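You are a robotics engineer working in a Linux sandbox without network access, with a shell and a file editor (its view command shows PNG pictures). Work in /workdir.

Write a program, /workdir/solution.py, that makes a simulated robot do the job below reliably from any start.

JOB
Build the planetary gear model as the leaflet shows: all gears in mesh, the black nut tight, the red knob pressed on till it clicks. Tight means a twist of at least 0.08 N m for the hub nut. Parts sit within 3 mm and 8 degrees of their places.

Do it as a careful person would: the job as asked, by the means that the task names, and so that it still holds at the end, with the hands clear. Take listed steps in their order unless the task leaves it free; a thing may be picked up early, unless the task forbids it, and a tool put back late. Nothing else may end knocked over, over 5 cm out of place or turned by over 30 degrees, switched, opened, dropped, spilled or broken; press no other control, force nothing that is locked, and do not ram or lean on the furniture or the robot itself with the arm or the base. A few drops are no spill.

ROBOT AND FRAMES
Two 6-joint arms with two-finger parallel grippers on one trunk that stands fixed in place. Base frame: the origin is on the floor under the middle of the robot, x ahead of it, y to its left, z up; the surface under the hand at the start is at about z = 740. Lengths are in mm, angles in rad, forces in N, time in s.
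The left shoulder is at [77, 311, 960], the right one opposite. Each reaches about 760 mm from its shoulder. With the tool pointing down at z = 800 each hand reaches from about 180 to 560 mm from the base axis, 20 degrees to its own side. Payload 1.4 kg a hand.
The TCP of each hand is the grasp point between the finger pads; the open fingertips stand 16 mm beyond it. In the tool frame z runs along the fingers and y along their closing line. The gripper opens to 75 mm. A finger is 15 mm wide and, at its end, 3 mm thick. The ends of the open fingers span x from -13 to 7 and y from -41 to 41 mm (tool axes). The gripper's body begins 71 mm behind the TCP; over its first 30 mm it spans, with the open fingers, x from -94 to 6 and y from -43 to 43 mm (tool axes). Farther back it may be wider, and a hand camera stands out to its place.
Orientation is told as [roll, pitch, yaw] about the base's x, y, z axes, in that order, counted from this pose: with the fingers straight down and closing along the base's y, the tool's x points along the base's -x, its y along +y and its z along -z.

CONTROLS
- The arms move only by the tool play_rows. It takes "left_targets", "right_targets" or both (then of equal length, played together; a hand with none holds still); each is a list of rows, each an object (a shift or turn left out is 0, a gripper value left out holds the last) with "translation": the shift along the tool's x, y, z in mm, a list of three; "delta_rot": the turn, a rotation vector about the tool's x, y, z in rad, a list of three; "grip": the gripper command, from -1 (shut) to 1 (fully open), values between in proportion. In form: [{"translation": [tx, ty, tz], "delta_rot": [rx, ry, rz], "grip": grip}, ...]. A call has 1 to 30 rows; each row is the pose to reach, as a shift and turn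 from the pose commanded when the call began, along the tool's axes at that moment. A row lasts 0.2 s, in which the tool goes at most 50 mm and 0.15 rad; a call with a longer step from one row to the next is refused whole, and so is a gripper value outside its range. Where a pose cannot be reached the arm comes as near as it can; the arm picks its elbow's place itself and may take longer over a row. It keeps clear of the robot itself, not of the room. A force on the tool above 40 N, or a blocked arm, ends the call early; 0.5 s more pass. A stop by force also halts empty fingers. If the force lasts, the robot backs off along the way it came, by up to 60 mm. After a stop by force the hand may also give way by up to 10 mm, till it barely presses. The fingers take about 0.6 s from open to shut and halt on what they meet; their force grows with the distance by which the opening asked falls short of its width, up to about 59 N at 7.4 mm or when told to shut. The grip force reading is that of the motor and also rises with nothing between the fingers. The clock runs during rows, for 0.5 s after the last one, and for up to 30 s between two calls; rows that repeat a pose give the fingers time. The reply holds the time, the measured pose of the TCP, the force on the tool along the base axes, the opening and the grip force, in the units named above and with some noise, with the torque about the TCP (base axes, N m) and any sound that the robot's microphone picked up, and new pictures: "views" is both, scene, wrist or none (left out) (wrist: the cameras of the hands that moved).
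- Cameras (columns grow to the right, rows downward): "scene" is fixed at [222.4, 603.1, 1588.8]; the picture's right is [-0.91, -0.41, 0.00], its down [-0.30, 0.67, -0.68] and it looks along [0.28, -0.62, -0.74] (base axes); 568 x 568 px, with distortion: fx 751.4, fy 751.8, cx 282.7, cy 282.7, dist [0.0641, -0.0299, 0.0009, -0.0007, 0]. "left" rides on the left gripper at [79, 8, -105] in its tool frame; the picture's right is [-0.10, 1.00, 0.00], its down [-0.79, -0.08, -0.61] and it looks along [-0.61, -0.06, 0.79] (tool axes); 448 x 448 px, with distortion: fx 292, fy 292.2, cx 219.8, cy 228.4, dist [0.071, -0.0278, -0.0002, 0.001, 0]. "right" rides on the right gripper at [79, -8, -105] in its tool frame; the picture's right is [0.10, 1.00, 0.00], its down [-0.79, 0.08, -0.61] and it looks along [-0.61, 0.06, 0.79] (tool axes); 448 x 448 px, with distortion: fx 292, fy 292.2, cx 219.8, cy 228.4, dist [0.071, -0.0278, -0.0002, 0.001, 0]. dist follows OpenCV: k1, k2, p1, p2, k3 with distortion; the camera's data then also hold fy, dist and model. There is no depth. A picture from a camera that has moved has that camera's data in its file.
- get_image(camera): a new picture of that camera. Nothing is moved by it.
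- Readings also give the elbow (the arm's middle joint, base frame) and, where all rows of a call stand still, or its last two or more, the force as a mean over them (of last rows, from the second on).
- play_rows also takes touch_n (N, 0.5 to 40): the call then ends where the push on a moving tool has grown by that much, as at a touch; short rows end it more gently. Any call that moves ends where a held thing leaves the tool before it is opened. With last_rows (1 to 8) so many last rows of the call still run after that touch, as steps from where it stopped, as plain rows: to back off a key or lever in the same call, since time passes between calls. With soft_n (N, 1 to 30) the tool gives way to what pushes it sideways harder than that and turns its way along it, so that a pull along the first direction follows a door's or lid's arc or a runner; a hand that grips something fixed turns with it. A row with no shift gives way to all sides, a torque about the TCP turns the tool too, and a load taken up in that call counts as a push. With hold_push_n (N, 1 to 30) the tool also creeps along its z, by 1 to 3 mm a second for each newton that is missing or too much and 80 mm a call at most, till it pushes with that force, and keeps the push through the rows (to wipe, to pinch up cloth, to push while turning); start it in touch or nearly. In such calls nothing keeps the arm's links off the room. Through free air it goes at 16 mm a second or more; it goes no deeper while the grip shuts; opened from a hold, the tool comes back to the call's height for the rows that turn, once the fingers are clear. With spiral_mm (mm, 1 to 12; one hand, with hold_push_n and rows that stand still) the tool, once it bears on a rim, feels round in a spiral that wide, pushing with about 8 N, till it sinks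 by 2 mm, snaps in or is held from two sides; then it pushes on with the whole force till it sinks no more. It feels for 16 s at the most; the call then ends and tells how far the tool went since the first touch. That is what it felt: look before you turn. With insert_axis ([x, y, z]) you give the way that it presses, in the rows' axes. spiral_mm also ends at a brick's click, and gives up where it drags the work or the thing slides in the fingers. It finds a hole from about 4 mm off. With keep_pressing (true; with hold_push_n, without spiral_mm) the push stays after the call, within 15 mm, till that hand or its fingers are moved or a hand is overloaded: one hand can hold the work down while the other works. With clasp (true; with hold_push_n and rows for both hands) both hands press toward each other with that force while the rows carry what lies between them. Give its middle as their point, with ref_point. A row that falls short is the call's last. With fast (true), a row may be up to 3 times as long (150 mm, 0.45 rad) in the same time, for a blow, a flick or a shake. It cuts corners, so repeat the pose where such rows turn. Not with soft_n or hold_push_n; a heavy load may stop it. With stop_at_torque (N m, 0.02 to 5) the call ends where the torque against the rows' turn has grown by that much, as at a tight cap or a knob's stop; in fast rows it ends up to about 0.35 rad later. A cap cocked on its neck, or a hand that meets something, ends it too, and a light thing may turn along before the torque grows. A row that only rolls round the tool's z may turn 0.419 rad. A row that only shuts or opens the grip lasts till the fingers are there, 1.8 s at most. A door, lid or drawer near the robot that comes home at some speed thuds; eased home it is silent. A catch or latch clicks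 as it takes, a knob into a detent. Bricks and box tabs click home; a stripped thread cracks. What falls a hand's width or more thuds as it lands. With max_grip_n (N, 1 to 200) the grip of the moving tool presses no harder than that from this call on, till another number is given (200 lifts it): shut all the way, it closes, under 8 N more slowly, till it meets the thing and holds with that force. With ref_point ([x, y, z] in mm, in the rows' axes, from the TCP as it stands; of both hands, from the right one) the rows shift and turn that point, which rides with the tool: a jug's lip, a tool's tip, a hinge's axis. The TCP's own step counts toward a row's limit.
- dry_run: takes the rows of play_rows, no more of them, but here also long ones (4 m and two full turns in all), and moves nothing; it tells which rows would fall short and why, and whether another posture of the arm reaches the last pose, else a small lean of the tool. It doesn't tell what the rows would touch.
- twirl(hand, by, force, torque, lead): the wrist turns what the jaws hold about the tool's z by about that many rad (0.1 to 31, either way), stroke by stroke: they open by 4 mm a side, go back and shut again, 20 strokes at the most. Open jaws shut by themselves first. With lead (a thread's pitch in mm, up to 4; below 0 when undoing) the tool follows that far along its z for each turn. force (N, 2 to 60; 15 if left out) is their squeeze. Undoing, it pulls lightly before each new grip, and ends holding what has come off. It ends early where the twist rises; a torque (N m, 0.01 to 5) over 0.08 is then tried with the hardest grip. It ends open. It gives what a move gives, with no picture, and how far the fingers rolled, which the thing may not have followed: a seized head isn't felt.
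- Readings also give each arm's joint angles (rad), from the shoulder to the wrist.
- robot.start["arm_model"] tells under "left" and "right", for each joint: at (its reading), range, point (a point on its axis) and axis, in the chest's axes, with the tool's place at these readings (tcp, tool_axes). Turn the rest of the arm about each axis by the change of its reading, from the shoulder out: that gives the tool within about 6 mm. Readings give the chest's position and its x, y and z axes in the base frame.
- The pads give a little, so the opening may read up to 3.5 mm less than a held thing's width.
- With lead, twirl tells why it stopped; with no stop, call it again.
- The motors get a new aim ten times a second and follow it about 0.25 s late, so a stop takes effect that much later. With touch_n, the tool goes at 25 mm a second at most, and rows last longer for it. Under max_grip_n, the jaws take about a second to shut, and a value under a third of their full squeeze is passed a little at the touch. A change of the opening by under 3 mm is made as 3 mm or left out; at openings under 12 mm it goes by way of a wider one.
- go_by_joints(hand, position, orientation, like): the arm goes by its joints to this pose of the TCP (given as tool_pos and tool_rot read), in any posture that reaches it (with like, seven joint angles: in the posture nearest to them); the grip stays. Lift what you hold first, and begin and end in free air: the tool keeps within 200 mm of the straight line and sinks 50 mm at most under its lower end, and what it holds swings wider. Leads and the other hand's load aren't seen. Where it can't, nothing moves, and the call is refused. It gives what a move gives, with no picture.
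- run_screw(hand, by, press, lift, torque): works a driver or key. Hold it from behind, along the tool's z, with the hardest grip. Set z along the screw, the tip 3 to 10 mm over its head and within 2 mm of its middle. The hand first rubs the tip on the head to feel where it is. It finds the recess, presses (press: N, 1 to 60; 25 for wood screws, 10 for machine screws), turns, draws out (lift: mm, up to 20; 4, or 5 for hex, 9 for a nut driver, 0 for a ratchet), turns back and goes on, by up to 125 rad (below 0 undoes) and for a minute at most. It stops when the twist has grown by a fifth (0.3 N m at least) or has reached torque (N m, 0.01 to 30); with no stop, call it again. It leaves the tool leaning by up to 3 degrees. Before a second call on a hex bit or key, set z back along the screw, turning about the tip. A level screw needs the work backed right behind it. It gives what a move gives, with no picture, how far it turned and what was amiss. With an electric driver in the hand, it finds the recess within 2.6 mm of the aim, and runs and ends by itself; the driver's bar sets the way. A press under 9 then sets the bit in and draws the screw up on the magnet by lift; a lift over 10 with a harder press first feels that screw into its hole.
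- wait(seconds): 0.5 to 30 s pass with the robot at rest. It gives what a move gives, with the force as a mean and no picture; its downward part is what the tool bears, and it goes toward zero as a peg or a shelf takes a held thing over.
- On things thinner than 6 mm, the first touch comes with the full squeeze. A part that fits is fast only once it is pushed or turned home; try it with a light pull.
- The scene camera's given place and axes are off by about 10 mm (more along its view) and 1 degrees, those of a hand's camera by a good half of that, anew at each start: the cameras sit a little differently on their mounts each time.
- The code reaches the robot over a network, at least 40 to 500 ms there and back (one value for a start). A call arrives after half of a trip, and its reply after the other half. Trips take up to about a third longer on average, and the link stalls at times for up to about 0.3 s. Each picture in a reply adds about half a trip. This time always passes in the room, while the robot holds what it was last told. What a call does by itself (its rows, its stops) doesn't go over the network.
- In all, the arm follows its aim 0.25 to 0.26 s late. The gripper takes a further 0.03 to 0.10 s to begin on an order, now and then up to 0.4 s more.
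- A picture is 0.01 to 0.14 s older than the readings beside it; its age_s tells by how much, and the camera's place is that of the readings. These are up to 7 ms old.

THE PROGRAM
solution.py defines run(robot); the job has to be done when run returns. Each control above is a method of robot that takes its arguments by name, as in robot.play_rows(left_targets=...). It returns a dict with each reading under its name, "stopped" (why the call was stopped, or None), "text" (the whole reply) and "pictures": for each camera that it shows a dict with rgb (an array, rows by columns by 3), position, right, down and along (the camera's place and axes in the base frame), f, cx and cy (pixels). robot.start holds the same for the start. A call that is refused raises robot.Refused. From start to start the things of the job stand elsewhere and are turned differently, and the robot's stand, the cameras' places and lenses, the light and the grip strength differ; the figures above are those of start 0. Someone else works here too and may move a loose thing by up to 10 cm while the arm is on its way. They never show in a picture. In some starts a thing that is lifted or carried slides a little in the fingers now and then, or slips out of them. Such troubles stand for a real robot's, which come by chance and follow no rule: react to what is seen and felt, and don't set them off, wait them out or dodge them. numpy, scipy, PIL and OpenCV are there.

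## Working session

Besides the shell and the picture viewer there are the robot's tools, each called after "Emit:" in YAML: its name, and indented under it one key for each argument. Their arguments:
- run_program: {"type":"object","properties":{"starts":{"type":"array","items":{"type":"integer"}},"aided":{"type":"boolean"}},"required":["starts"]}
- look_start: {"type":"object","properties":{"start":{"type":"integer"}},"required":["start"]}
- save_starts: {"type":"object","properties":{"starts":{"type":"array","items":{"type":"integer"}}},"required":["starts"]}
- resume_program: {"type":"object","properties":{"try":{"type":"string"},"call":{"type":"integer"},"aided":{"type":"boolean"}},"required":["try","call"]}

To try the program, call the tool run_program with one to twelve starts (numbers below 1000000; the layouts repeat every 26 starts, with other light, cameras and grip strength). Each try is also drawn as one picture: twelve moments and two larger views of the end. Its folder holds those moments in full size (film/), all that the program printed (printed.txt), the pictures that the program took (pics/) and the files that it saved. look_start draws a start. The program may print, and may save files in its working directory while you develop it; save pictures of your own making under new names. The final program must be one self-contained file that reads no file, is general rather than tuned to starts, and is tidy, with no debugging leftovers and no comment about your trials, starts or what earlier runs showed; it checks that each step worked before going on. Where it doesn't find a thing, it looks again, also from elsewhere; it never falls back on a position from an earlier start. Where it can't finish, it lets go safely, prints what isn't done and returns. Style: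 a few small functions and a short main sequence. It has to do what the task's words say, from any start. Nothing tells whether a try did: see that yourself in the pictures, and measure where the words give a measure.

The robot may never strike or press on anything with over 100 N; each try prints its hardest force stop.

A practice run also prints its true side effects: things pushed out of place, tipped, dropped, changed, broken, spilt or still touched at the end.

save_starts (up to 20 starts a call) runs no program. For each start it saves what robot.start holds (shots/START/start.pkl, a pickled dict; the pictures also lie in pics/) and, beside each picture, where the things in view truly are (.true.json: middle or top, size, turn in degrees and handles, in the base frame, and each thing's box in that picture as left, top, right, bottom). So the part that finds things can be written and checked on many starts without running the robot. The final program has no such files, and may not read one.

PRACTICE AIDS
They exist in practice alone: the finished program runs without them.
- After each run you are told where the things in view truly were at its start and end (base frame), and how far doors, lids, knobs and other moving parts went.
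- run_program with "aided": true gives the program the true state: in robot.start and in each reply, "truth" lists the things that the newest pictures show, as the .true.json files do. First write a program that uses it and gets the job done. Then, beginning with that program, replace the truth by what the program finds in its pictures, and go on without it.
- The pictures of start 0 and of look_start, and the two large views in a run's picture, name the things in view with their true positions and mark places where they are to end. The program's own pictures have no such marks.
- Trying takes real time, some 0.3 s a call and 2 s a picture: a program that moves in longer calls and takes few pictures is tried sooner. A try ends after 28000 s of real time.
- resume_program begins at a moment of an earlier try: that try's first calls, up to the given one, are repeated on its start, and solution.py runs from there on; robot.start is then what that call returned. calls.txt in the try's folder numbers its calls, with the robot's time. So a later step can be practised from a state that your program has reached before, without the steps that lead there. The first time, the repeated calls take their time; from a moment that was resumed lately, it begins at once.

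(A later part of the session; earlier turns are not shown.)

```bash
cd /workdir/dev; time python tp.py 2>&1 | cut -c1-220
```

```text
0 [521. -78.] base->[330.  40.] r/l be:L0 be:L0 be:L0 pl:L0 pl:L0 pl:R8L0 su:L5L0 ri:R0 ke:L3 cr:R0R0 nu:R0 kn:R0>0R7>8R3>3 4s
0 [521. -78.] base->[330.  40.] r/l be:L0 be:L0 be:L0 pl:L0 pl:L0 pl:R8L0 su:L5L0 ri:R0 ke:L3 cr:L0 nu:R0 kn:R6>9R0>0 2s
1 [ 354. -185.] r be:R0 be:R3 be:L0R0 pl:R0 pl:R6R0 pl:L0R0 su:L0R0 ri:R0 ke:L5R0 cr:R8R0 nu:R5R0 kn:R8>7R0>0 5s
1 [ 354. -185.] r be:R0 be:R3 be:L0R0 pl:R0 pl:R6R0 pl:L0R0 su:L0R0 ri:R0 ke:L5R0 cr:drag8R6R0 nu:R5R0 kn:R7>8R0>0 5s
2 [ 355. -198.] r be:L0R0 be:L0R0 be:L0R0 pl:R0 pl:L0R0 pl:R8R0 su:R0 ri:R0 ke:L5R0 cr:R0 nu:R5R0 kn:R0>0R7>8R0>0 5s
2 [ 355. -198.] r be:L0R0 be:L0R0 be:L0R0 pl:R0 pl:L0R0 pl:R8R0 su:R0 ri:R0 ke:L5R0 cr:R3 nu:R5R0 kn:R0>0R7>8R0>0 5s
3 [327.  45.] l be:L0 be:L0 be:L0 pl:R6L0 pl:L0 pl:L5L0 su:L5L0 ri:R0 ke:L0 cr:L0L0 nu:R0 kn:R6>9L0>0 2s
3 [327.  45.] l be:L0 be:L0 be:L0 pl:R6L0 pl:L0 pl:L5L0 su:L5L0 ri:R0 ke:L0 cr:L0L0 nu:R0 kn:L7>8L0>0 2s
4 [562.  -8.] base->[390. 400.] l be:L0 be:L0 be:L0 pl:L0 pl:L0 pl:L0 su:L0 ri:R0L0 ke:L3 cr:L3 nu:R0L0 kn:R6>9L0>0 3s
4 [562.  -8.] base->[390. 400.] l be:L0 be:L0 be:L0 pl:L0 pl:L0 pl:L0 su:L0 ri:R0L0 ke:L3 cr:L0 nu:R0L0 kn:R8>7L0>0 3s
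5 [ 388. -272.] r be:R3 be:L0R0 be:L0R0 pl:R0 pl:R0 pl:L0R0 su:R0 ri:R7R0 ke:L5R0 cr:R3 nu:R0 kn:R8>7R0>0 3s
5 [ 388. -272.] r be:R0 be:L0R0 be:L0R0 pl:R0 pl:R0 pl:L0R0 su:R0 ri:R7R0 ke:L5R0 cr:R3 nu:R0 kn:R8>7R0>0 3s
6 [635.  28.] base->[390. 360.] l be:L0 be:L0 be:L0 pl:L0 pl:L7L0 pl:L0 su:L0 ri:R0L0 ke:L5L0 cr:R0L0 nu:L0 kn:R8>7L0>0 3s
6 [635.  28.] base->[390. 360.] l be:L0 be:L0 be:L0 pl:L0 pl:L7L0 pl:L0 su:L0 ri:R0L0 ke:L6L0 cr:R0L0 nu:L0 kn:R3>3L7>8L0>0 4s
7 [629.  42.] base->[ 410. -380.] r be:L0R0 be:L0R0 be:L0R0 pl:R0 pl:L3R0 pl:L5R0 su:L0R0 ri:R0 ke:L0R0 cr:R0 nu:R0 kn:L8>7R0>0 5s
7 [629.  42.] base->[ 390. -400.] r be:L0R0 be:L0R0 be:L0R0 pl:R0 pl:L3R0 pl:L5R0 su:L0R0 ri:R0 ke:L0R0 cr:R0 nu:R0 kn:L8>7R0>0 6s
8 [ 529. -158.] base->[330. 220.] l be:L0 be:L0 be:L0 pl:L0 pl:L0 pl:drag9R6L0 su:L0 ri:R0L0 ke:L3 cr:R0L0 nu:R0L0 kn:R7>8L0>0 4s
8 [ 529. -158.] base->[330. 220.] l be:L0 be:L0 be:L0 pl:L0 pl:L0 pl:drag9R6L0 su:L0 ri:R0L0 ke:L3 cr:R0L0 nu:R0L0 kn:R7>8L0>0 4s
9 [607. -52.] base->[430. 380.] l be:L0 be:L0 be:L0 pl:L0 pl:L0 pl:R0L0 su:L0 ri:R0L0 ke:L5L0 cr:R3L0 nu:R0L0 kn:R7>8L0>0 3s
9 [607. -52.] base->[430. 380.] l be:L0 be:L0 be:L0 pl:L0 pl:L0 pl:R0L0 su:L0 ri:R0L0 ke:L5L0 cr:R3L0 nu:R0L0 kn:R0>0L7>8L0>0 4s
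10 [386. -43.] r be:L0 be:L0 be:L0 pl:R0 pl:L3 pl:drag10L7R0 su:L0 ri:R0 ke:L3 cr:R0 nu:R0 kn:R6>9R0>0 3s
10 [386. -43.] r be:L0 be:L0 be:L3 pl:R0 pl:L0 pl:drag10L6R0 su:L0 ri:R0 ke:L3 cr:R0 nu:R0 kn:R7>8R0>0 2s
11 [ 591. -135.] base->[350. 240.] l be:L0 be:L0 be:L0 pl:L0 pl:L0 pl:L0 su:L9L0 ri:R0L0 ke:L5L0 cr:R0L0 nu:R0L0 kn:R7>8L0>0 4s
11 [ 591. -135.] base->[350. 240.] l be:L0 be:L0 be:L0 pl:L0 pl:L0 pl:L0 su:L9L0 ri:R0L0 ke:L5L0 cr:R0L0 nu:R0L0 kn:R7>8L0>0 4s
12 [587.  63.] base->[370. 400.] l be:L0 be:L0 be:L0 pl:L0 pl:L0 pl:L3 su:L0 ri:R0L0 ke:L0 cr:R0L0 nu:R0L0 kn:R8>7L0>0 3s
12 [587.  63.] base->[370. 400.] l be:L0 be:L0 be:L0 pl:L0 pl:L0 pl:L3 su:L0 ri:R0L0 ke:L0 cr:R0L0 nu:R0L0 kn:R0>0L7>8L0>0 4s
13 [527. -44.] base->[330. 100.] l be:L0 be:L0 be:L0 pl:L0 pl:L0 pl:L6L0 su:L6L0 ri:R0 ke:L0 cr:R8L0 nu:R0 kn:L2>2L7>8L0>0 3s
13 [527. -44.] base->[330. 100.] l be:L0 be:L0 be:L0 pl:L0 pl:L0 pl:L6L0 su:L6L0 ri:R0 ke:L0 cr:R8L0 nu:R0 kn:L0>0L7>8L0>0 3s
14 [ 602. -103.] base->[330. 400.] l be:L0 be:L0 be:L0 pl:L0 pl:L0 pl:R0L0 su:L0 ri:R0L0 ke:L3 cr:R5L0 nu:L0 kn:L8>7L0>0 3s
14 [ 602. -103.] base->[330. 400.] l be:L0 be:L0 be:L0 pl:L0 pl:L0 pl:R0L0 su:L0 ri:R0L0 ke:L3 cr:R5L0 nu:L0 kn:R8>7L0>0 3s
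15 [330.  13.] r/l be:L0 be:L0 be:L0 pl:L0 pl:L0 pl:drag10L7L0 su:L5L0 ri:R5R0 ke:L0 cr:R0 nu:R5R0 kn:R7>8R0>0 5s
15 [330.  13.] r/l be:L0 be:L0 be:L0 pl:L0 pl:L0 pl:drag10L7L0 su:L5L0 ri:R5R0 ke:L3 cr:R0 nu:R5R0 kn:R7>8R0>0 5s
16 [ 551. -186.] base->[330.  40.] r/l be:L0 be:L0 be:L0 pl:R0 pl:L6L0 pl:R7L0 su:L0 ri:R0 ke:L3 cr:R0 nu:R0 kn:R7>8R0>0 2s
16 [ 551. -186.] base->[330.  40.] r/l be:L0 be:L0 be:L0 pl:R0 pl:L6L0 pl:R7L0 su:L0 ri:R0 ke:L3 cr:R0 nu:R0 kn:R0>0R7>8R0>0 3s
17 [ 356. -206.] r be:R3 be:L0R0 be:L0R0 pl:L0R0 pl:R8R0 pl:drag10L7R0 su:L5R0 ri:R0 ke:L0R0 cr:R5R0 nu:R0 kn:R8>7R0>0 4s
17 [ 356. -206.] r be:R0 be:L0R0 be:L0R0 pl:L0R0 pl:R8R0 pl:drag10L7R0 su:L5R0 ri:R0 ke:L0R0 cr:R5R0 nu:R0 kn:R0>0R0>0R7>8R0>0 5s
18 [455. -80.] base->[ 410. -380.] r be:L0R0 be:L0R0 be:L0R0 pl:R3 pl:L0R0 pl:L8R0 su:L7R0 ri:R7R0 ke:L5R0 cr:R0R0 nu:R0 kn:L0>0R7>8R0>0 6s
18 [455. -80.] base->[ 410. -380.] r be:L0R0 be:L0R0 be:L0R0 pl:R0 pl:L3R0 pl:L8R0 su:L7R0 ri:R7R0 ke:L5R0 cr:R0 nu:R0 kn:L0>0R7>8R0>0 5s
19 [ 539. -188.] base->[330.   0.] r/l be:L0 be:L0 be:L0 pl:L0 pl:L5L0 (planet missing) su:L9L0 ri:R0 ke:L6L0 cr:R0 nu:R0 kn:R7>8R0>0 3s
19 [ 539. -188.] base->[330.   0.] r/l be:L0 be:L0 be:L0 pl:L0 pl:L5L0 (planet missing) su:L9L0 ri:R0 ke:L5L0 cr:R0 nu:R0 kn:R7>8R0>0 2s
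20 [428. -72.] r be:L0 be:L0R0 be:L3 pl:R5R0 pl:R8R0 pl:drag10L7R0 su:L3 ri:R0 ke:L5R0 cr:R0 nu:R0 kn:R7>8R0>0 3s
20 [428. -72.] r be:L0 be:L0R0 be:L0 pl:R5R0 pl:R8R0 pl:drag10L7R0 su:L3 ri:R0 ke:L3 cr:R0 nu:R0 kn:R7>8R0>0 3s
21 [ 317. -180.] base->[ 330. -220.] r be:R0 be:R0 be:L0R0 pl:R0 pl:R7R0 pl:L0R0 su:R0 ri:R0 ke:L5R0 cr:R3 nu:R0 kn:R4>4R7>8R0>0 3s
21 [ 317. -180.] r be:R0 be:R0 be:L0R0 pl:R0 pl:R7R0 pl:L0R0 su:R0 ri:R0 ke:L5R0 cr:R0 nu:R0 kn:R4>4R6>9R0>0 3s
22 [401.  51.] l be:L0 be:L0 be:L0 pl:L6L0 pl:L8L0 pl:L6L0 su:L0 ri:R6L0 ke:L3 cr:L0L0 nu:R3 kn:R7>8L0>0 3s
22 [401.  51.] l be:L0 be:L0 be:L0 pl:L6L0 pl:L8L0 pl:L6L0 su:L0 ri:R5L0 ke:L3 cr:L0L0 nu:R3 kn:L7>8L0>0 3s
23 [525.  -2.] base->[ 410. -380.] r be:L0R0 be:L0R0 be:L0R0 pl:drag9L6R0 pl:R0 pl:L5R0 su:L0R0 ri:R0 ke:L3R0 cr:R0 nu:R0 kn:L8>7R0>0 6s
23 [525.  -2.] base->[ 410. -380.] r be:L0R0 be:L0R0 be:L0R0 pl:drag9L6R0 pl:R0 pl:L5R0 su:L0R0 ri:R0 ke:L3R0 cr:R0 nu:R0 kn:R0>0R7>8R0>0 6s
24 [569. -79.] base->[ 350. -420.] r be:L0R0 be:L0R0 be:L0R0 pl:R0 pl:R0 pl:L0R0 su:L5R0 ri:R0 ke:L5R0 cr:R0 nu:R0 kn:R0>0R0>0R7>8R0>0 6s
24 [569. -79.] base->[ 350. -420.] r be:L0R0 be:L0R0 be:L0R0 pl:R0 pl:R0 pl:L0R0 su:L5R0 ri:R0 ke:L5R0 cr:R0 nu:R0 kn:R0>0R0>0R7>8R0>0 5s
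25 [ 581. -114.] base->[ 370. -400.] r be:R0 be:R3 be:L0R0 pl:R6R0 pl:R0 pl:L6R0 su:R0 ri:R5R0 ke:L3R0 cr:R3 nu:R0 kn:R0>0R7>8R0>0 4s
25 [ 581. -114.] base->[ 390. -400.] r be:R0 be:R3 be:L0R0 pl:R6R0 pl:R0 pl:L6R0 su:R0 ri:R5R0 ke:L3R0 cr:R0 nu:R0 kn:R8>7R0>0 3s
real	3m20.958s
user	3m19.716s
sys	0m1.097s
```

Emit:
run_program:
  starts: [27,28,31,32,33,36,38,39,40,41,42,43]
  aided: true

```text
start 27: the program ran to its end; ended at 1901 s after 824 calls; force stops 0; side effects: none; picture: runs/026_start27/film.png
truly, at the start (base frame, mm): gear base middle [354.0, -185.0, 772.0], turned -160.0 degrees; ball bearing middle [460.0, 112.0, 755.0], turned -90.0 degrees; planet gear middle [630.0, -82.0, 748.0], turned 90.0 degrees; ball bearing middle [460.0, 60.0, 755.0], turned -90.0 degrees; planet gear middle [559.0, 204.0, 748.0], turned -173.0 degrees; ball bearing middle [460.0, 8.0, 755.0], turned -90.0 degrees; planet gear middle [369.0, 7.0, 748.0], turned -162.0 degrees; sun gear middle [363.0, 162.0, 758.0], turned 169.0 degrees; ring gear middle [587.0, -298.0, 747.0], turned 30.0 degrees; three-armed keeper middle [601.0, 50.0, 744.0], turned 107.0 degrees; crank arm middle [712.0, -482.0, 750.0], turned 15.0 degrees; hub nut middle [625.0, -170.0, 747.0], turned 130.0 degrees; crank knob middle [528.0, -121.0, 749.0], turned 139.0 degrees
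truly, at the end (base frame, mm): gear base middle [353.0, -186.0, 772.0], turned -160.0 degrees; planet gear middle [377.0, -159.0, 763.0], turned 106.0 degrees; planet gear middle [318.0, -180.0, 763.0], turned 165.0 degrees; sun gear middle [353.0, -186.0, 772.0], turned 114.0 degrees; ring gear middle [354.0, -186.0, 761.0], turned -11.0 degrees; three-armed keeper middle [341.0, -184.0, 775.0], turned 80.0 degrees; crank arm middle [377.0, -189.0, 790.0], turned -7.0 degrees; hub nut middle [353.0, -186.0, 799.0], turned 150.0 degrees; crank knob middle [406.0, -193.0, 802.0], turned 100.0 degrees
The model is built.

start 28: the program ran to its end; ended at 3089 s after 1450 calls; force stops 0; side effects: none; picture: runs/026_start28/film.png
truly, at the start (base frame, mm): gear base middle [355.0, -198.0, 772.0], turned 115.0 degrees; ball bearing middle [460.0, 162.0, 755.0], turned -90.0 degrees; planet gear middle [382.0, 20.0, 748.0], turned 52.0 degrees; ball bearing middle [460.0, 126.0, 752.0], turned -92.0 degrees; planet gear middle [670.0, -52.0, 748.0], turned -171.0 degrees; ball bearing middle [467.0, 79.0, 748.0], turned -84.0 degrees; planet gear middle [533.0, 59.0, 748.0], turned 7.0 degrees; sun gear middle [455.0, -27.0, 758.0], turned 113.0 degrees; ring gear middle [619.0, -185.0, 747.0], turned -19.0 degrees; three-armed keeper middle [636.0, 127.0, 744.0], turned 83.0 degrees; crank arm middle [488.0, -113.0, 750.0], turned 100.0 degrees; hub nut middle [631.0, -384.0, 747.0], turned 114.0 degrees; crank knob middle [499.0, -275.0, 749.0], turned 172.0 degrees
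truly, at the end (base frame, mm): gear base middle [354.0, -198.0, 772.0], turned 112.0 degrees; planet gear middle [321.0, -210.0, 763.0], turned -6.0 degrees; planet gear middle [359.0, -162.0, 763.0], turned -127.0 degrees; planet gear middle [383.0, -220.0, 763.0], turned -95.0 degrees; sun gear middle [354.0, -198.0, 772.0], turned 169.0 degrees; ring gear middle [355.0, -197.0, 761.0], turned 62.0 degrees; three-armed keeper middle [364.0, -206.0, 775.0], turned -128.0 degrees; crank arm middle [377.0, -203.0, 790.0], turned -11.0 degrees; hub nut middle [354.0, -198.0, 799.0], turned 149.0 degrees; crank knob middle [406.0, -208.0, 802.0], turned 97.0 degrees
The model is built.

start 31: the program ran to its end; ended at 1663 s after 749 calls; force stops 0; side effects: none; picture: runs/026_start31/film.png
truly, at the start (base frame, mm): gear base middle [388.0, -272.0, 772.0], turned 85.0 degrees; ball bearing middle [460.0, 162.0, 755.0], turned -90.0 degrees; planet gear middle [366.0, 120.0, 748.0], turned -129.0 degrees; ball bearing middle [460.0, 110.0, 755.0], turned -90.0 degrees; planet gear middle [411.0, 230.0, 748.0], turned -111.0 degrees; ball bearing middle [460.0, 58.0, 755.0], turned -90.0 degrees; planet gear middle [390.0, -134.0, 748.0], turned -164.0 degrees; sun gear middle [284.0, 87.0, 758.0], turned 94.0 degrees; ring gear middle [708.0, -388.0, 747.0], turned 29.0 degrees; three-armed keeper middle [612.0, 133.0, 744.0], turned 105.0 degrees; crank arm middle [535.0, -126.0, 750.0], turned 179.0 degrees; hub nut middle [440.0, -386.0, 747.0], turned -98.0 degrees; crank knob middle [555.0, -172.0, 749.0], turned -110.0 degrees
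truly, at the end (base frame, mm): gear base middle [388.0, -272.0, 772.0], turned 85.0 degrees; planet gear middle [403.0, -305.0, 763.0], turned -102.0 degrees; planet gear middle [409.0, -243.0, 763.0], turned -163.0 degrees; planet gear middle [352.0, -268.0, 763.0], turned 168.0 degrees; sun gear middle [389.0, -272.0, 772.0], turned 31.0 degrees; ring gear middle [388.0, -272.0, 761.0], turned 22.0 degrees; three-armed keeper middle [375.0, -271.0, 775.0], turned 84.0 degrees; crank arm middle [368.0, -284.0, 790.0], turned -151.0 degrees; hub nut middle [388.0, -272.0, 799.0], turned -87.0 degrees; crank knob middle [342.0, -298.0, 802.0], turned -76.0 degrees
The model is built.

start 32: the program ran to its end; ended at 169 s after 98 calls; force stops 0; side effects: none; picture: runs/026_start32/film.png
truly, at the start (base frame, mm): gear base middle [635.0, 28.0, 772.0], turned 0.0 degrees; ball bearing middle [515.0, 248.0, 752.0], turned -90.0 degrees; planet gear middle [683.0, 175.0, 748.0], turned -73.0 degrees; ball bearing middle [510.0, 210.0, 755.0], turned -90.0 degrees; planet gear middle [566.0, 270.0, 748.0], turned -92.0 degrees; ball bearing middle [510.0, 158.0, 755.0], turned -90.0 degrees; planet gear middle [410.0, -3.0, 748.0], turned 54.0 degrees; sun gear middle [384.0, 95.0, 758.0], turned -4.0 degrees; ring gear middle [627.0, -191.0, 747.0], turned -165.0 degrees; three-armed keeper middle [691.0, 280.0, 744.0], turned 91.0 degrees; crank arm middle [461.0, -198.0, 750.0], turned -149.0 degrees; hub nut middle [473.0, 3.0, 747.0], turned -32.0 degrees; crank knob middle [585.0, -334.0, 749.0], turned -163.0 degrees
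truly, at the end (base frame, mm): gear base middle [572.0, 3.0, 772.0], turned -2.0 degrees; planet gear middle [683.0, 175.0, 748.0], turned -73.0 degrees; planet gear middle [566.0, 270.0, 748.0], turned -92.0 degrees; planet gear middle [410.0, -3.0, 748.0], turned 54.0 degrees; sun gear middle [384.0, 95.0, 758.0], turned -4.0 degrees; three-armed keeper middle [691.0, 280.0, 744.0], turned 91.0 degrees; crank arm middle [461.0, -198.0, 750.0], turned -149.0 degrees; hub nut middle [473.0, 3.0, 747.0], turned -32.0 degrees; crank knob middle [585.0, -334.0, 749.0], turned -163.0 degrees
Stopped: the base is out of reach. Not done: the bearing put on, the bearing put on, the bearing put on, the planet put on, the planet put on, the planet put on, the sun put on, the ring put on, the keeper put on, the crank put on, the nut put on, the nut tightened, the knob put on

start 33: the program ran to its end; ended at 1543 s after 752 calls; force stops 0; side effects: none; picture: runs/026_start33/film.png
truly, at the start (base frame, mm): gear base middle [629.0, 42.0, 772.0], turned -79.0 degrees; ball bearing middle [460.0, 312.0, 755.0], turned -90.0 degrees; planet gear middle [605.0, 414.0, 748.0], turned -142.0 degrees; ball bearing middle [460.0, 260.0, 755.0], turned -90.0 degrees; planet gear middle [341.0, 80.0, 748.0], turned 36.0 degrees; ball bearing middle [460.0, 208.0, 755.0], turned -90.0 degrees; planet gear middle [574.0, 178.0, 748.0], turned -83.0 degrees; sun gear middle [447.0, 100.0, 758.0], turned -31.0 degrees; ring gear middle [639.0, -178.0, 747.0], turned -94.0 degrees; three-armed keeper middle [560.0, 292.0, 744.0], turned 61.0 degrees; crank arm middle [467.0, -209.0, 750.0], turned 153.0 degrees; hub nut middle [472.0, -96.0, 747.0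], turned -174.0 degrees; crank knob middle [376.0, -89.0, 749.0], turned 131.0 degrees
truly, at the end (base frame, mm): gear base middle [387.0, 476.0, 772.0], turned -31.0 degrees; planet gear middle [406.0, 507.0, 763.0], turned -107.0 degrees; planet gear middle [404.0, 444.0, 763.0], turned 43.0 degrees; planet gear middle [351.0, 477.0, 763.0], turned -166.0 degrees; sun gear middle [387.0, 476.0, 772.0], turned 15.0 degrees; ring gear middle [387.0, 476.0, 761.0], turned 44.0 degrees; three-armed keeper middle [374.0, 476.0, 775.0], turned 89.0 degrees; crank arm middle [364.0, 469.0, 790.0], turned -164.0 degrees; hub nut middle [387.0, 476.0, 799.0], turned -42.0 degrees; crank knob middle [336.0, 461.0, 802.0], turned 120.0 degrees
The model is built.

start 36: the program ran to its end; ended at 1929 s after 831 calls; force stops 0; side effects: none; picture: runs/026_start36/film.png
truly, at the start (base frame, mm): gear base middle [386.0, -43.0, 772.0], turned 106.0 degrees; ball bearing middle [460.0, 212.0, 755.0], turned -90.0 degrees; planet gear middle [511.0, 231.0, 748.0], turned 78.0 degrees; ball bearing middle [460.0, 160.0, 755.0], turned -90.0 degrees; planet gear middle [538.0, -58.0, 748.0], turned -12.0 degrees; ball bearing middle [458.0, 122.0, 752.0], turned -88.0 degrees; planet gear middle [752.0, 192.0, 748.0], turned -100.0 degrees; sun gear middle [370.0, 165.0, 758.0], turned -7.0 degrees; ring gear middle [612.0, -309.0, 747.0], turned 3.0 degrees; three-armed keeper middle [611.0, 179.0, 744.0], turned 90.0 degrees; crank arm middle [508.0, -217.0, 750.0], turned -100.0 degrees; hub nut middle [575.0, -209.0, 747.0], turned 107.0 degrees; crank knob middle [399.0, -290.0, 749.0], turned -49.0 degrees
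truly, at the end (base frame, mm): gear base middle [384.0, -42.0, 772.0], turned 105.0 degrees; planet gear middle [409.0, -67.0, 763.0], turned 16.0 degrees; planet gear middle [349.0, -51.0, 763.0], turned 106.0 degrees; planet gear middle [393.0, -7.0, 763.0], turned -104.0 degrees; sun gear middle [384.0, -42.0, 772.0], turned -105.0 degrees; ring gear middle [384.0, -42.0, 761.0], turned -15.0 degrees; three-armed keeper middle [371.0, -45.0, 775.0], turned 105.0 degrees; crank arm middle [361.0, -48.0, 791.0], turned -164.0 degrees; hub nut middle [384.0, -42.0, 799.0], turned -134.0 degrees; crank knob middle [334.0, -56.0, 804.0], turned 119.0 degrees
The model is built.

start 38: the program ran to its end; ended at 1600 s after 711 calls; force stops 0; side effects: none; picture: runs/026_start38/film.png
truly, at the start (base frame, mm): gear base middle [587.0, 63.0, 772.0], turned 6.0 degrees; ball bearing middle [460.0, 312.0, 755.0], turned -90.0 degrees; planet gear middle [597.0, 216.0, 748.0], turned -171.0 degrees; ball bearing middle [460.0, 260.0, 755.0], turned -90.0 degrees; planet gear middle [323.0, 230.0, 748.0], turned -169.0 degrees; ball bearing middle [460.0, 208.0, 755.0], turned -93.0 degrees; planet gear middle [528.0, 204.0, 748.0], turned -19.0 degrees; sun gear middle [381.0, 81.0, 758.0], turned 138.0 degrees; ring gear middle [549.0, -124.0, 747.0], turned -98.0 degrees; three-armed keeper middle [549.0, 372.0, 744.0], turned 102.0 degrees; crank arm middle [525.0, -288.0, 750.0], turned 63.0 degrees; hub nut middle [410.0, -174.0, 747.0], turned -3.0 degrees; crank knob middle [442.0, -10.0, 749.0], turned -137.0 degrees
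truly, at the end (base frame, mm): gear base middle [396.0, 478.0, 772.0], turned 64.0 degrees; planet gear middle [426.0, 498.0, 763.0], turned -136.0 degrees; planet gear middle [363.0, 494.0, 763.0], turned -46.0 degrees; planet gear middle [398.0, 442.0, 763.0], turned -107.0 degrees; sun gear middle [396.0, 478.0, 772.0], turned -156.0 degrees; ring gear middle [396.0, 477.0, 761.0], turned 7.0 degrees; three-armed keeper middle [384.0, 484.0, 775.0], turned 64.0 degrees; crank arm middle [374.0, 469.0, 790.0], turned -156.0 degrees; hub nut middle [396.0, 478.0, 799.0], turned 105.0 degrees; crank knob middle [347.0, 457.0, 802.0], turned 143.0 degrees
The model is built.

start 39: the program ran to its end; ended at 1665 s after 743 calls; force stops 0; side effects: none; picture: runs/026_start39/film.png
truly, at the start (base frame, mm): gear base middle [527.0, -44.0, 772.0], turned -77.0 degrees; ball bearing middle [461.0, 198.0, 752.0], turned -91.0 degrees; planet gear middle [321.0, -42.0, 748.0], turned 35.0 degrees; ball bearing middle [460.0, 160.0, 755.0], turned -90.0 degrees; planet gear middle [650.0, 125.0, 748.0], turned -104.0 degrees; ball bearing middle [460.0, 108.0, 755.0], turned -90.0 degrees; planet gear middle [451.0, 290.0, 748.0], turned -165.0 degrees; sun gear middle [658.0, 310.0, 758.0], turned -56.0 degrees; ring gear middle [432.0, -333.0, 747.0], turned -161.0 degrees; three-armed keeper middle [544.0, 190.0, 744.0], turned 87.0 degrees; crank arm middle [674.0, -38.0, 750.0], turned 117.0 degrees; hub nut middle [492.0, -205.0, 747.0], turned 99.0 degrees; crank knob middle [385.0, -83.0, 749.0], turned -11.0 degrees
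truly, at the end (base frame, mm): gear base middle [370.0, 438.0, 772.0], turned -28.0 degrees; planet gear middle [389.0, 407.0, 763.0], turned 75.0 degrees; planet gear middle [334.0, 437.0, 763.0], turned -106.0 degrees; planet gear middle [387.0, 469.0, 763.0], turned -107.0 degrees; sun gear middle [370.0, 437.0, 772.0], turned -72.0 degrees; ring gear middle [370.0, 438.0, 761.0], turned -24.0 degrees; three-armed keeper middle [357.0, 437.0, 775.0], turned 91.0 degrees; crank arm middle [353.0, 420.0, 790.0], turned -134.0 degrees; hub nut middle [370.0, 438.0, 799.0], turned -127.0 degrees; crank knob middle [333.0, 399.0, 802.0], turned 91.0 degrees
The model is built.

start 40: the program ran to its end; ended at 1678 s after 874 calls; force stops 0; side effects: none; picture: runs/026_start40/film.png
truly, at the start (base frame, mm): gear base middle [602.0, -103.0, 772.0], turned 35.0 degrees; ball bearing middle [460.0, 212.0, 755.0], turned -90.0 degrees; planet gear middle [413.0, 288.0, 748.0], turned 172.0 degrees; ball bearing middle [460.0, 160.0, 755.0], turned -90.0 degrees; planet gear middle [402.0, -176.0, 748.0], turned -102.0 degrees; ball bearing middle [460.0, 108.0, 755.0], turned -90.0 degrees; planet gear middle [427.0, -46.0, 748.0], turned 115.0 degrees; sun gear middle [305.0, 62.0, 758.0], turned -19.0 degrees; ring gear middle [436.0, -373.0, 747.0], turned 31.0 degrees; three-armed keeper middle [624.0, 262.0, 744.0], turned 109.0 degrees; crank arm middle [645.0, -308.0, 750.0], turned -116.0 degrees; hub nut middle [374.0, 26.0, 747.0], turned -96.0 degrees; crank knob middle [427.0, -237.0, 749.0], turned 110.0 degrees
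truly, at the end (base frame, mm): gear base middle [449.0, 417.0, 772.0], turned 93.0 degrees; planet gear middle [414.0, 415.0, 763.0], turned 168.0 degrees; planet gear middle [465.0, 449.0, 763.0], turned 48.0 degrees; planet gear middle [468.0, 387.0, 763.0], turned 8.0 degrees; sun gear middle [449.0, 417.0, 773.0], turned 51.0 degrees; ring gear middle [450.0, 420.0, 768.0], turned -150.0 degrees; three-armed keeper middle [624.0, 262.0, 744.0], turned 109.0 degrees; crank arm middle [645.0, -308.0, 750.0], turned -116.0 degrees; hub nut middle [374.0, 26.0, 747.0], turned -96.0 degrees; crank knob middle [427.0, -237.0, 749.0], turned 110.0 degrees
Stopped: the ring is nowhere to be seen. Not done: the ring put on, the keeper put on, the crank put on, the nut put on, the nut tightened, the knob put on

start 41: the program ran to its end; ended at 1854 s after 835 calls; force stops 0; side effects: none; picture: runs/026_start41/film.png
truly, at the start (base frame, mm): gear base middle [330.0, 13.0, 772.0], turned -133.0 degrees; ball bearing middle [460.0, 312.0, 755.0], turned -90.0 degrees; planet gear middle [349.0, 341.0, 748.0], turned -35.0 degrees; ball bearing middle [460.0, 260.0, 755.0], turned -90.0 degrees; planet gear middle [768.0, 349.0, 748.0], turned 148.0 degrees; ball bearing middle [460.0, 208.0, 755.0], turned -90.0 degrees; planet gear middle [303.0, 184.0, 748.0], turned -161.0 degrees; sun gear middle [625.0, 376.0, 758.0], turned -161.0 degrees; ring gear middle [646.0, -175.0, 747.0], turned -1.0 degrees; three-armed keeper middle [581.0, 221.0, 744.0], turned 99.0 degrees; crank arm middle [381.0, -135.0, 750.0], turned -169.0 degrees; hub nut middle [551.0, -49.0, 747.0], turned 133.0 degrees
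truly, at the end (base frame, mm): gear base middle [334.0, 61.0, 772.0], turned -98.0 degrees; planet gear middle [321.0, 95.0, 763.0], turned -150.0 degrees; planet gear middle [312.0, 33.0, 763.0], turned 147.0 degrees; planet gear middle [370.0, 56.0, 763.0], turned -120.0 degrees; sun gear middle [334.0, 61.0, 772.0], turned -167.0 degrees; ring gear middle [334.0, 62.0, 761.0], turned 114.0 degrees; three-armed keeper middle [324.0, 69.0, 773.0], turned 50.0 degrees; crank arm middle [311.0, 56.0, 790.0], turned -169.0 degrees; hub nut middle [334.0, 61.0, 799.0], turned 124.0 degrees; crank knob middle [282.0, 51.0, 802.0], turned -59.0 degrees
The model is built.

start 42: the program ran to its end; ended at 1528 s after 710 calls; force stops 0; side effects: none; picture: runs/026_start42/film.png
truly, at the start (base frame, mm): gear base middle [551.0, -186.0, 772.0], turned -93.0 degrees; ball bearing middle [460.0, 112.0, 755.0], turned -90.0 degrees; planet gear middle [353.0, -98.0, 748.0], turned 114.0 degrees; ball bearing middle [460.0, 60.0, 755.0], turned -90.0 degrees; planet gear middle [674.0, -78.0, 748.0], turned 41.0 degrees; ball bearing middle [460.0, 8.0, 755.0], turned -90.0 degrees; planet gear middle [646.0, 188.0, 748.0], turned 150.0 degrees; sun gear middle [516.0, 201.0, 758.0], turned -43.0 degrees; ring gear middle [627.0, -426.0, 747.0], turned 79.0 degrees; three-armed keeper middle [566.0, 53.0, 744.0], turned 89.0 degrees; crank arm middle [392.0, -473.0, 750.0], turned -154.0 degrees; hub nut middle [383.0, -322.0, 747.0], turned 169.0 degrees; crank knob middle [415.0, -200.0, 749.0], turned 149.0 degrees
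truly, at the end (base frame, mm): gear base middle [321.0, 96.0, 772.0], turned 26.0 degrees; planet gear middle [305.0, 129.0, 763.0], turned 40.0 degrees; planet gear middle [357.0, 93.0, 763.0], turned 100.0 degrees; planet gear middle [300.0, 66.0, 763.0], turned 71.0 degrees; sun gear middle [321.0, 96.0, 772.0], turned -78.0 degrees; ring gear middle [321.0, 96.0, 761.0], turned -150.0 degrees; three-armed keeper middle [315.0, 108.0, 775.0], turned 26.0 degrees; crank arm middle [298.0, 103.0, 790.0], turned 161.0 degrees; hub nut middle [321.0, 96.0, 799.0], turned -31.0 degrees; crank knob middle [270.0, 113.0, 802.0], turned 56.0 degrees
The model is built.

start 43: the program ran to its end; ended at 2150 s after 980 calls; force stops 0; side effects: none; picture: runs/026_start43/film.png
truly, at the start (base frame, mm): gear base middle [356.0, -206.0, 772.0], turned -2.0 degrees; ball bearing middle [460.0, 162.0, 755.0], turned -91.0 degrees; planet gear middle [761.0, 208.0, 748.0], turned -29.0 degrees; ball bearing middle [460.0, 110.0, 755.0], turned -90.0 degrees; planet gear middle [681.0, -45.0, 748.0], turned 145.0 degrees; ball bearing middle [460.0, 58.0, 755.0], turned -90.0 degrees; planet gear middle [391.0, 138.0, 748.0], turned 72.0 degrees; sun gear middle [534.0, 19.0, 758.0], turned -148.0 degrees; ring gear middle [559.0, -147.0, 747.0], turned 0.0 degrees; three-armed keeper middle [542.0, 150.0, 744.0], turned 86.0 degrees; crank arm middle [611.0, -403.0, 750.0], turned -115.0 degrees; hub nut middle [323.0, 48.0, 747.0], turned 57.0 degrees; crank knob middle [501.0, -314.0, 749.0], turned 101.0 degrees
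truly, at the end (base frame, mm): gear base middle [345.0, -222.0, 772.0], turned -8.0 degrees; planet gear middle [373.0, -244.0, 763.0], turned -171.0 degrees; planet gear middle [311.0, -235.0, 763.0], turned 157.0 degrees; planet gear middle [350.0, -186.0, 763.0], turned 67.0 degrees; sun gear middle [344.0, -222.0, 772.0], turned -143.0 degrees; ring gear middle [345.0, -222.0, 761.0], turned 37.0 degrees; three-armed keeper middle [333.0, -227.0, 775.0], turned 112.0 degrees; crank arm middle [326.0, -237.0, 790.0], turned -141.0 degrees; hub nut middle [345.0, -222.0, 799.0], turned 19.0 degrees; crank knob middle [304.0, -256.0, 802.0], turned 55.0 degrees
The model is built.
```

```bash
cd /workdir; ls; ls src dev; wc -l src/*.py; ls runs | tail -15
```

```text
__pycache__
dev
pics
runs
shots
solution.py
src
start0
view
dev:
ba_011_start0.pkl
ba_011_start1.pkl
ba_011_start12.pkl
ba_011_start22.pkl
ba_012_start0.pkl
ba_012_start12.pkl
ba_012_start22.pkl
base.py
basecases.pkl
build.sh
cal3.pkl
cal4.pkl
cal5.pkl
e1.py
e2.py
e3.py
ed.py
exp1.py
exp2.py
exp3.py
exp4.py
exp5.py
exp6.py
fit_base.pkl
fit_bearing.pkl
fit_crank.pkl
fit_keeper.pkl
fit_knob.pkl
fit_nut.pkl
fit_planet.pkl
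fit_ring.pkl
fit_sun.pkl
geo.py
handeye.pkl
kin.py
lib.py
m1.py
m2.py
m3.py
ma.py
mb.py
mb2.py
mc.py
meas.py
mf.py
mf2.py
mf3.py
mg.py
mh.py
mk.py
mn.py
mn2.py
models.py
mounts.pkl
mr.py
see.py
seq.py
show.py
t1.py
t10.py
t11.py
t12.py
t13.py
t14.py
t2.py
t3.py
t4.py
t5.py
t6.py
t7.py
t8.py
t9.py
tb.py
tf.py
tp.py

src:
a_geo.py
b_shape.py
c_parts.py
d_see.py
e_kin.py
f_arm.py
g_bench.py
h_plan.py
i_work.py
j_build.py
x_dev.py
y_main.py
z_probe.py
z_res.py
z_try.py
   84 src/a_geo.py
   71 src/b_shape.py
  133 src/c_parts.py
  224 src/d_see.py
   50 src/e_kin.py
  183 src/f_arm.py
  332 src/g_bench.py
  136 src/h_plan.py
  152 src/i_work.py
  231 src/j_build.py
   41 src/x_dev.py
   38 src/y_main.py
   14 src/z_probe.py
   14 src/z_res.py
   17 src/z_try.py
 1720 total
025_start35
025_start36
025_start37
026_start27
026_start28
026_start31
026_start32
026_start33
026_start36
026_start38
026_start39
026_start40
026_start41
026_start42
026_start43
```

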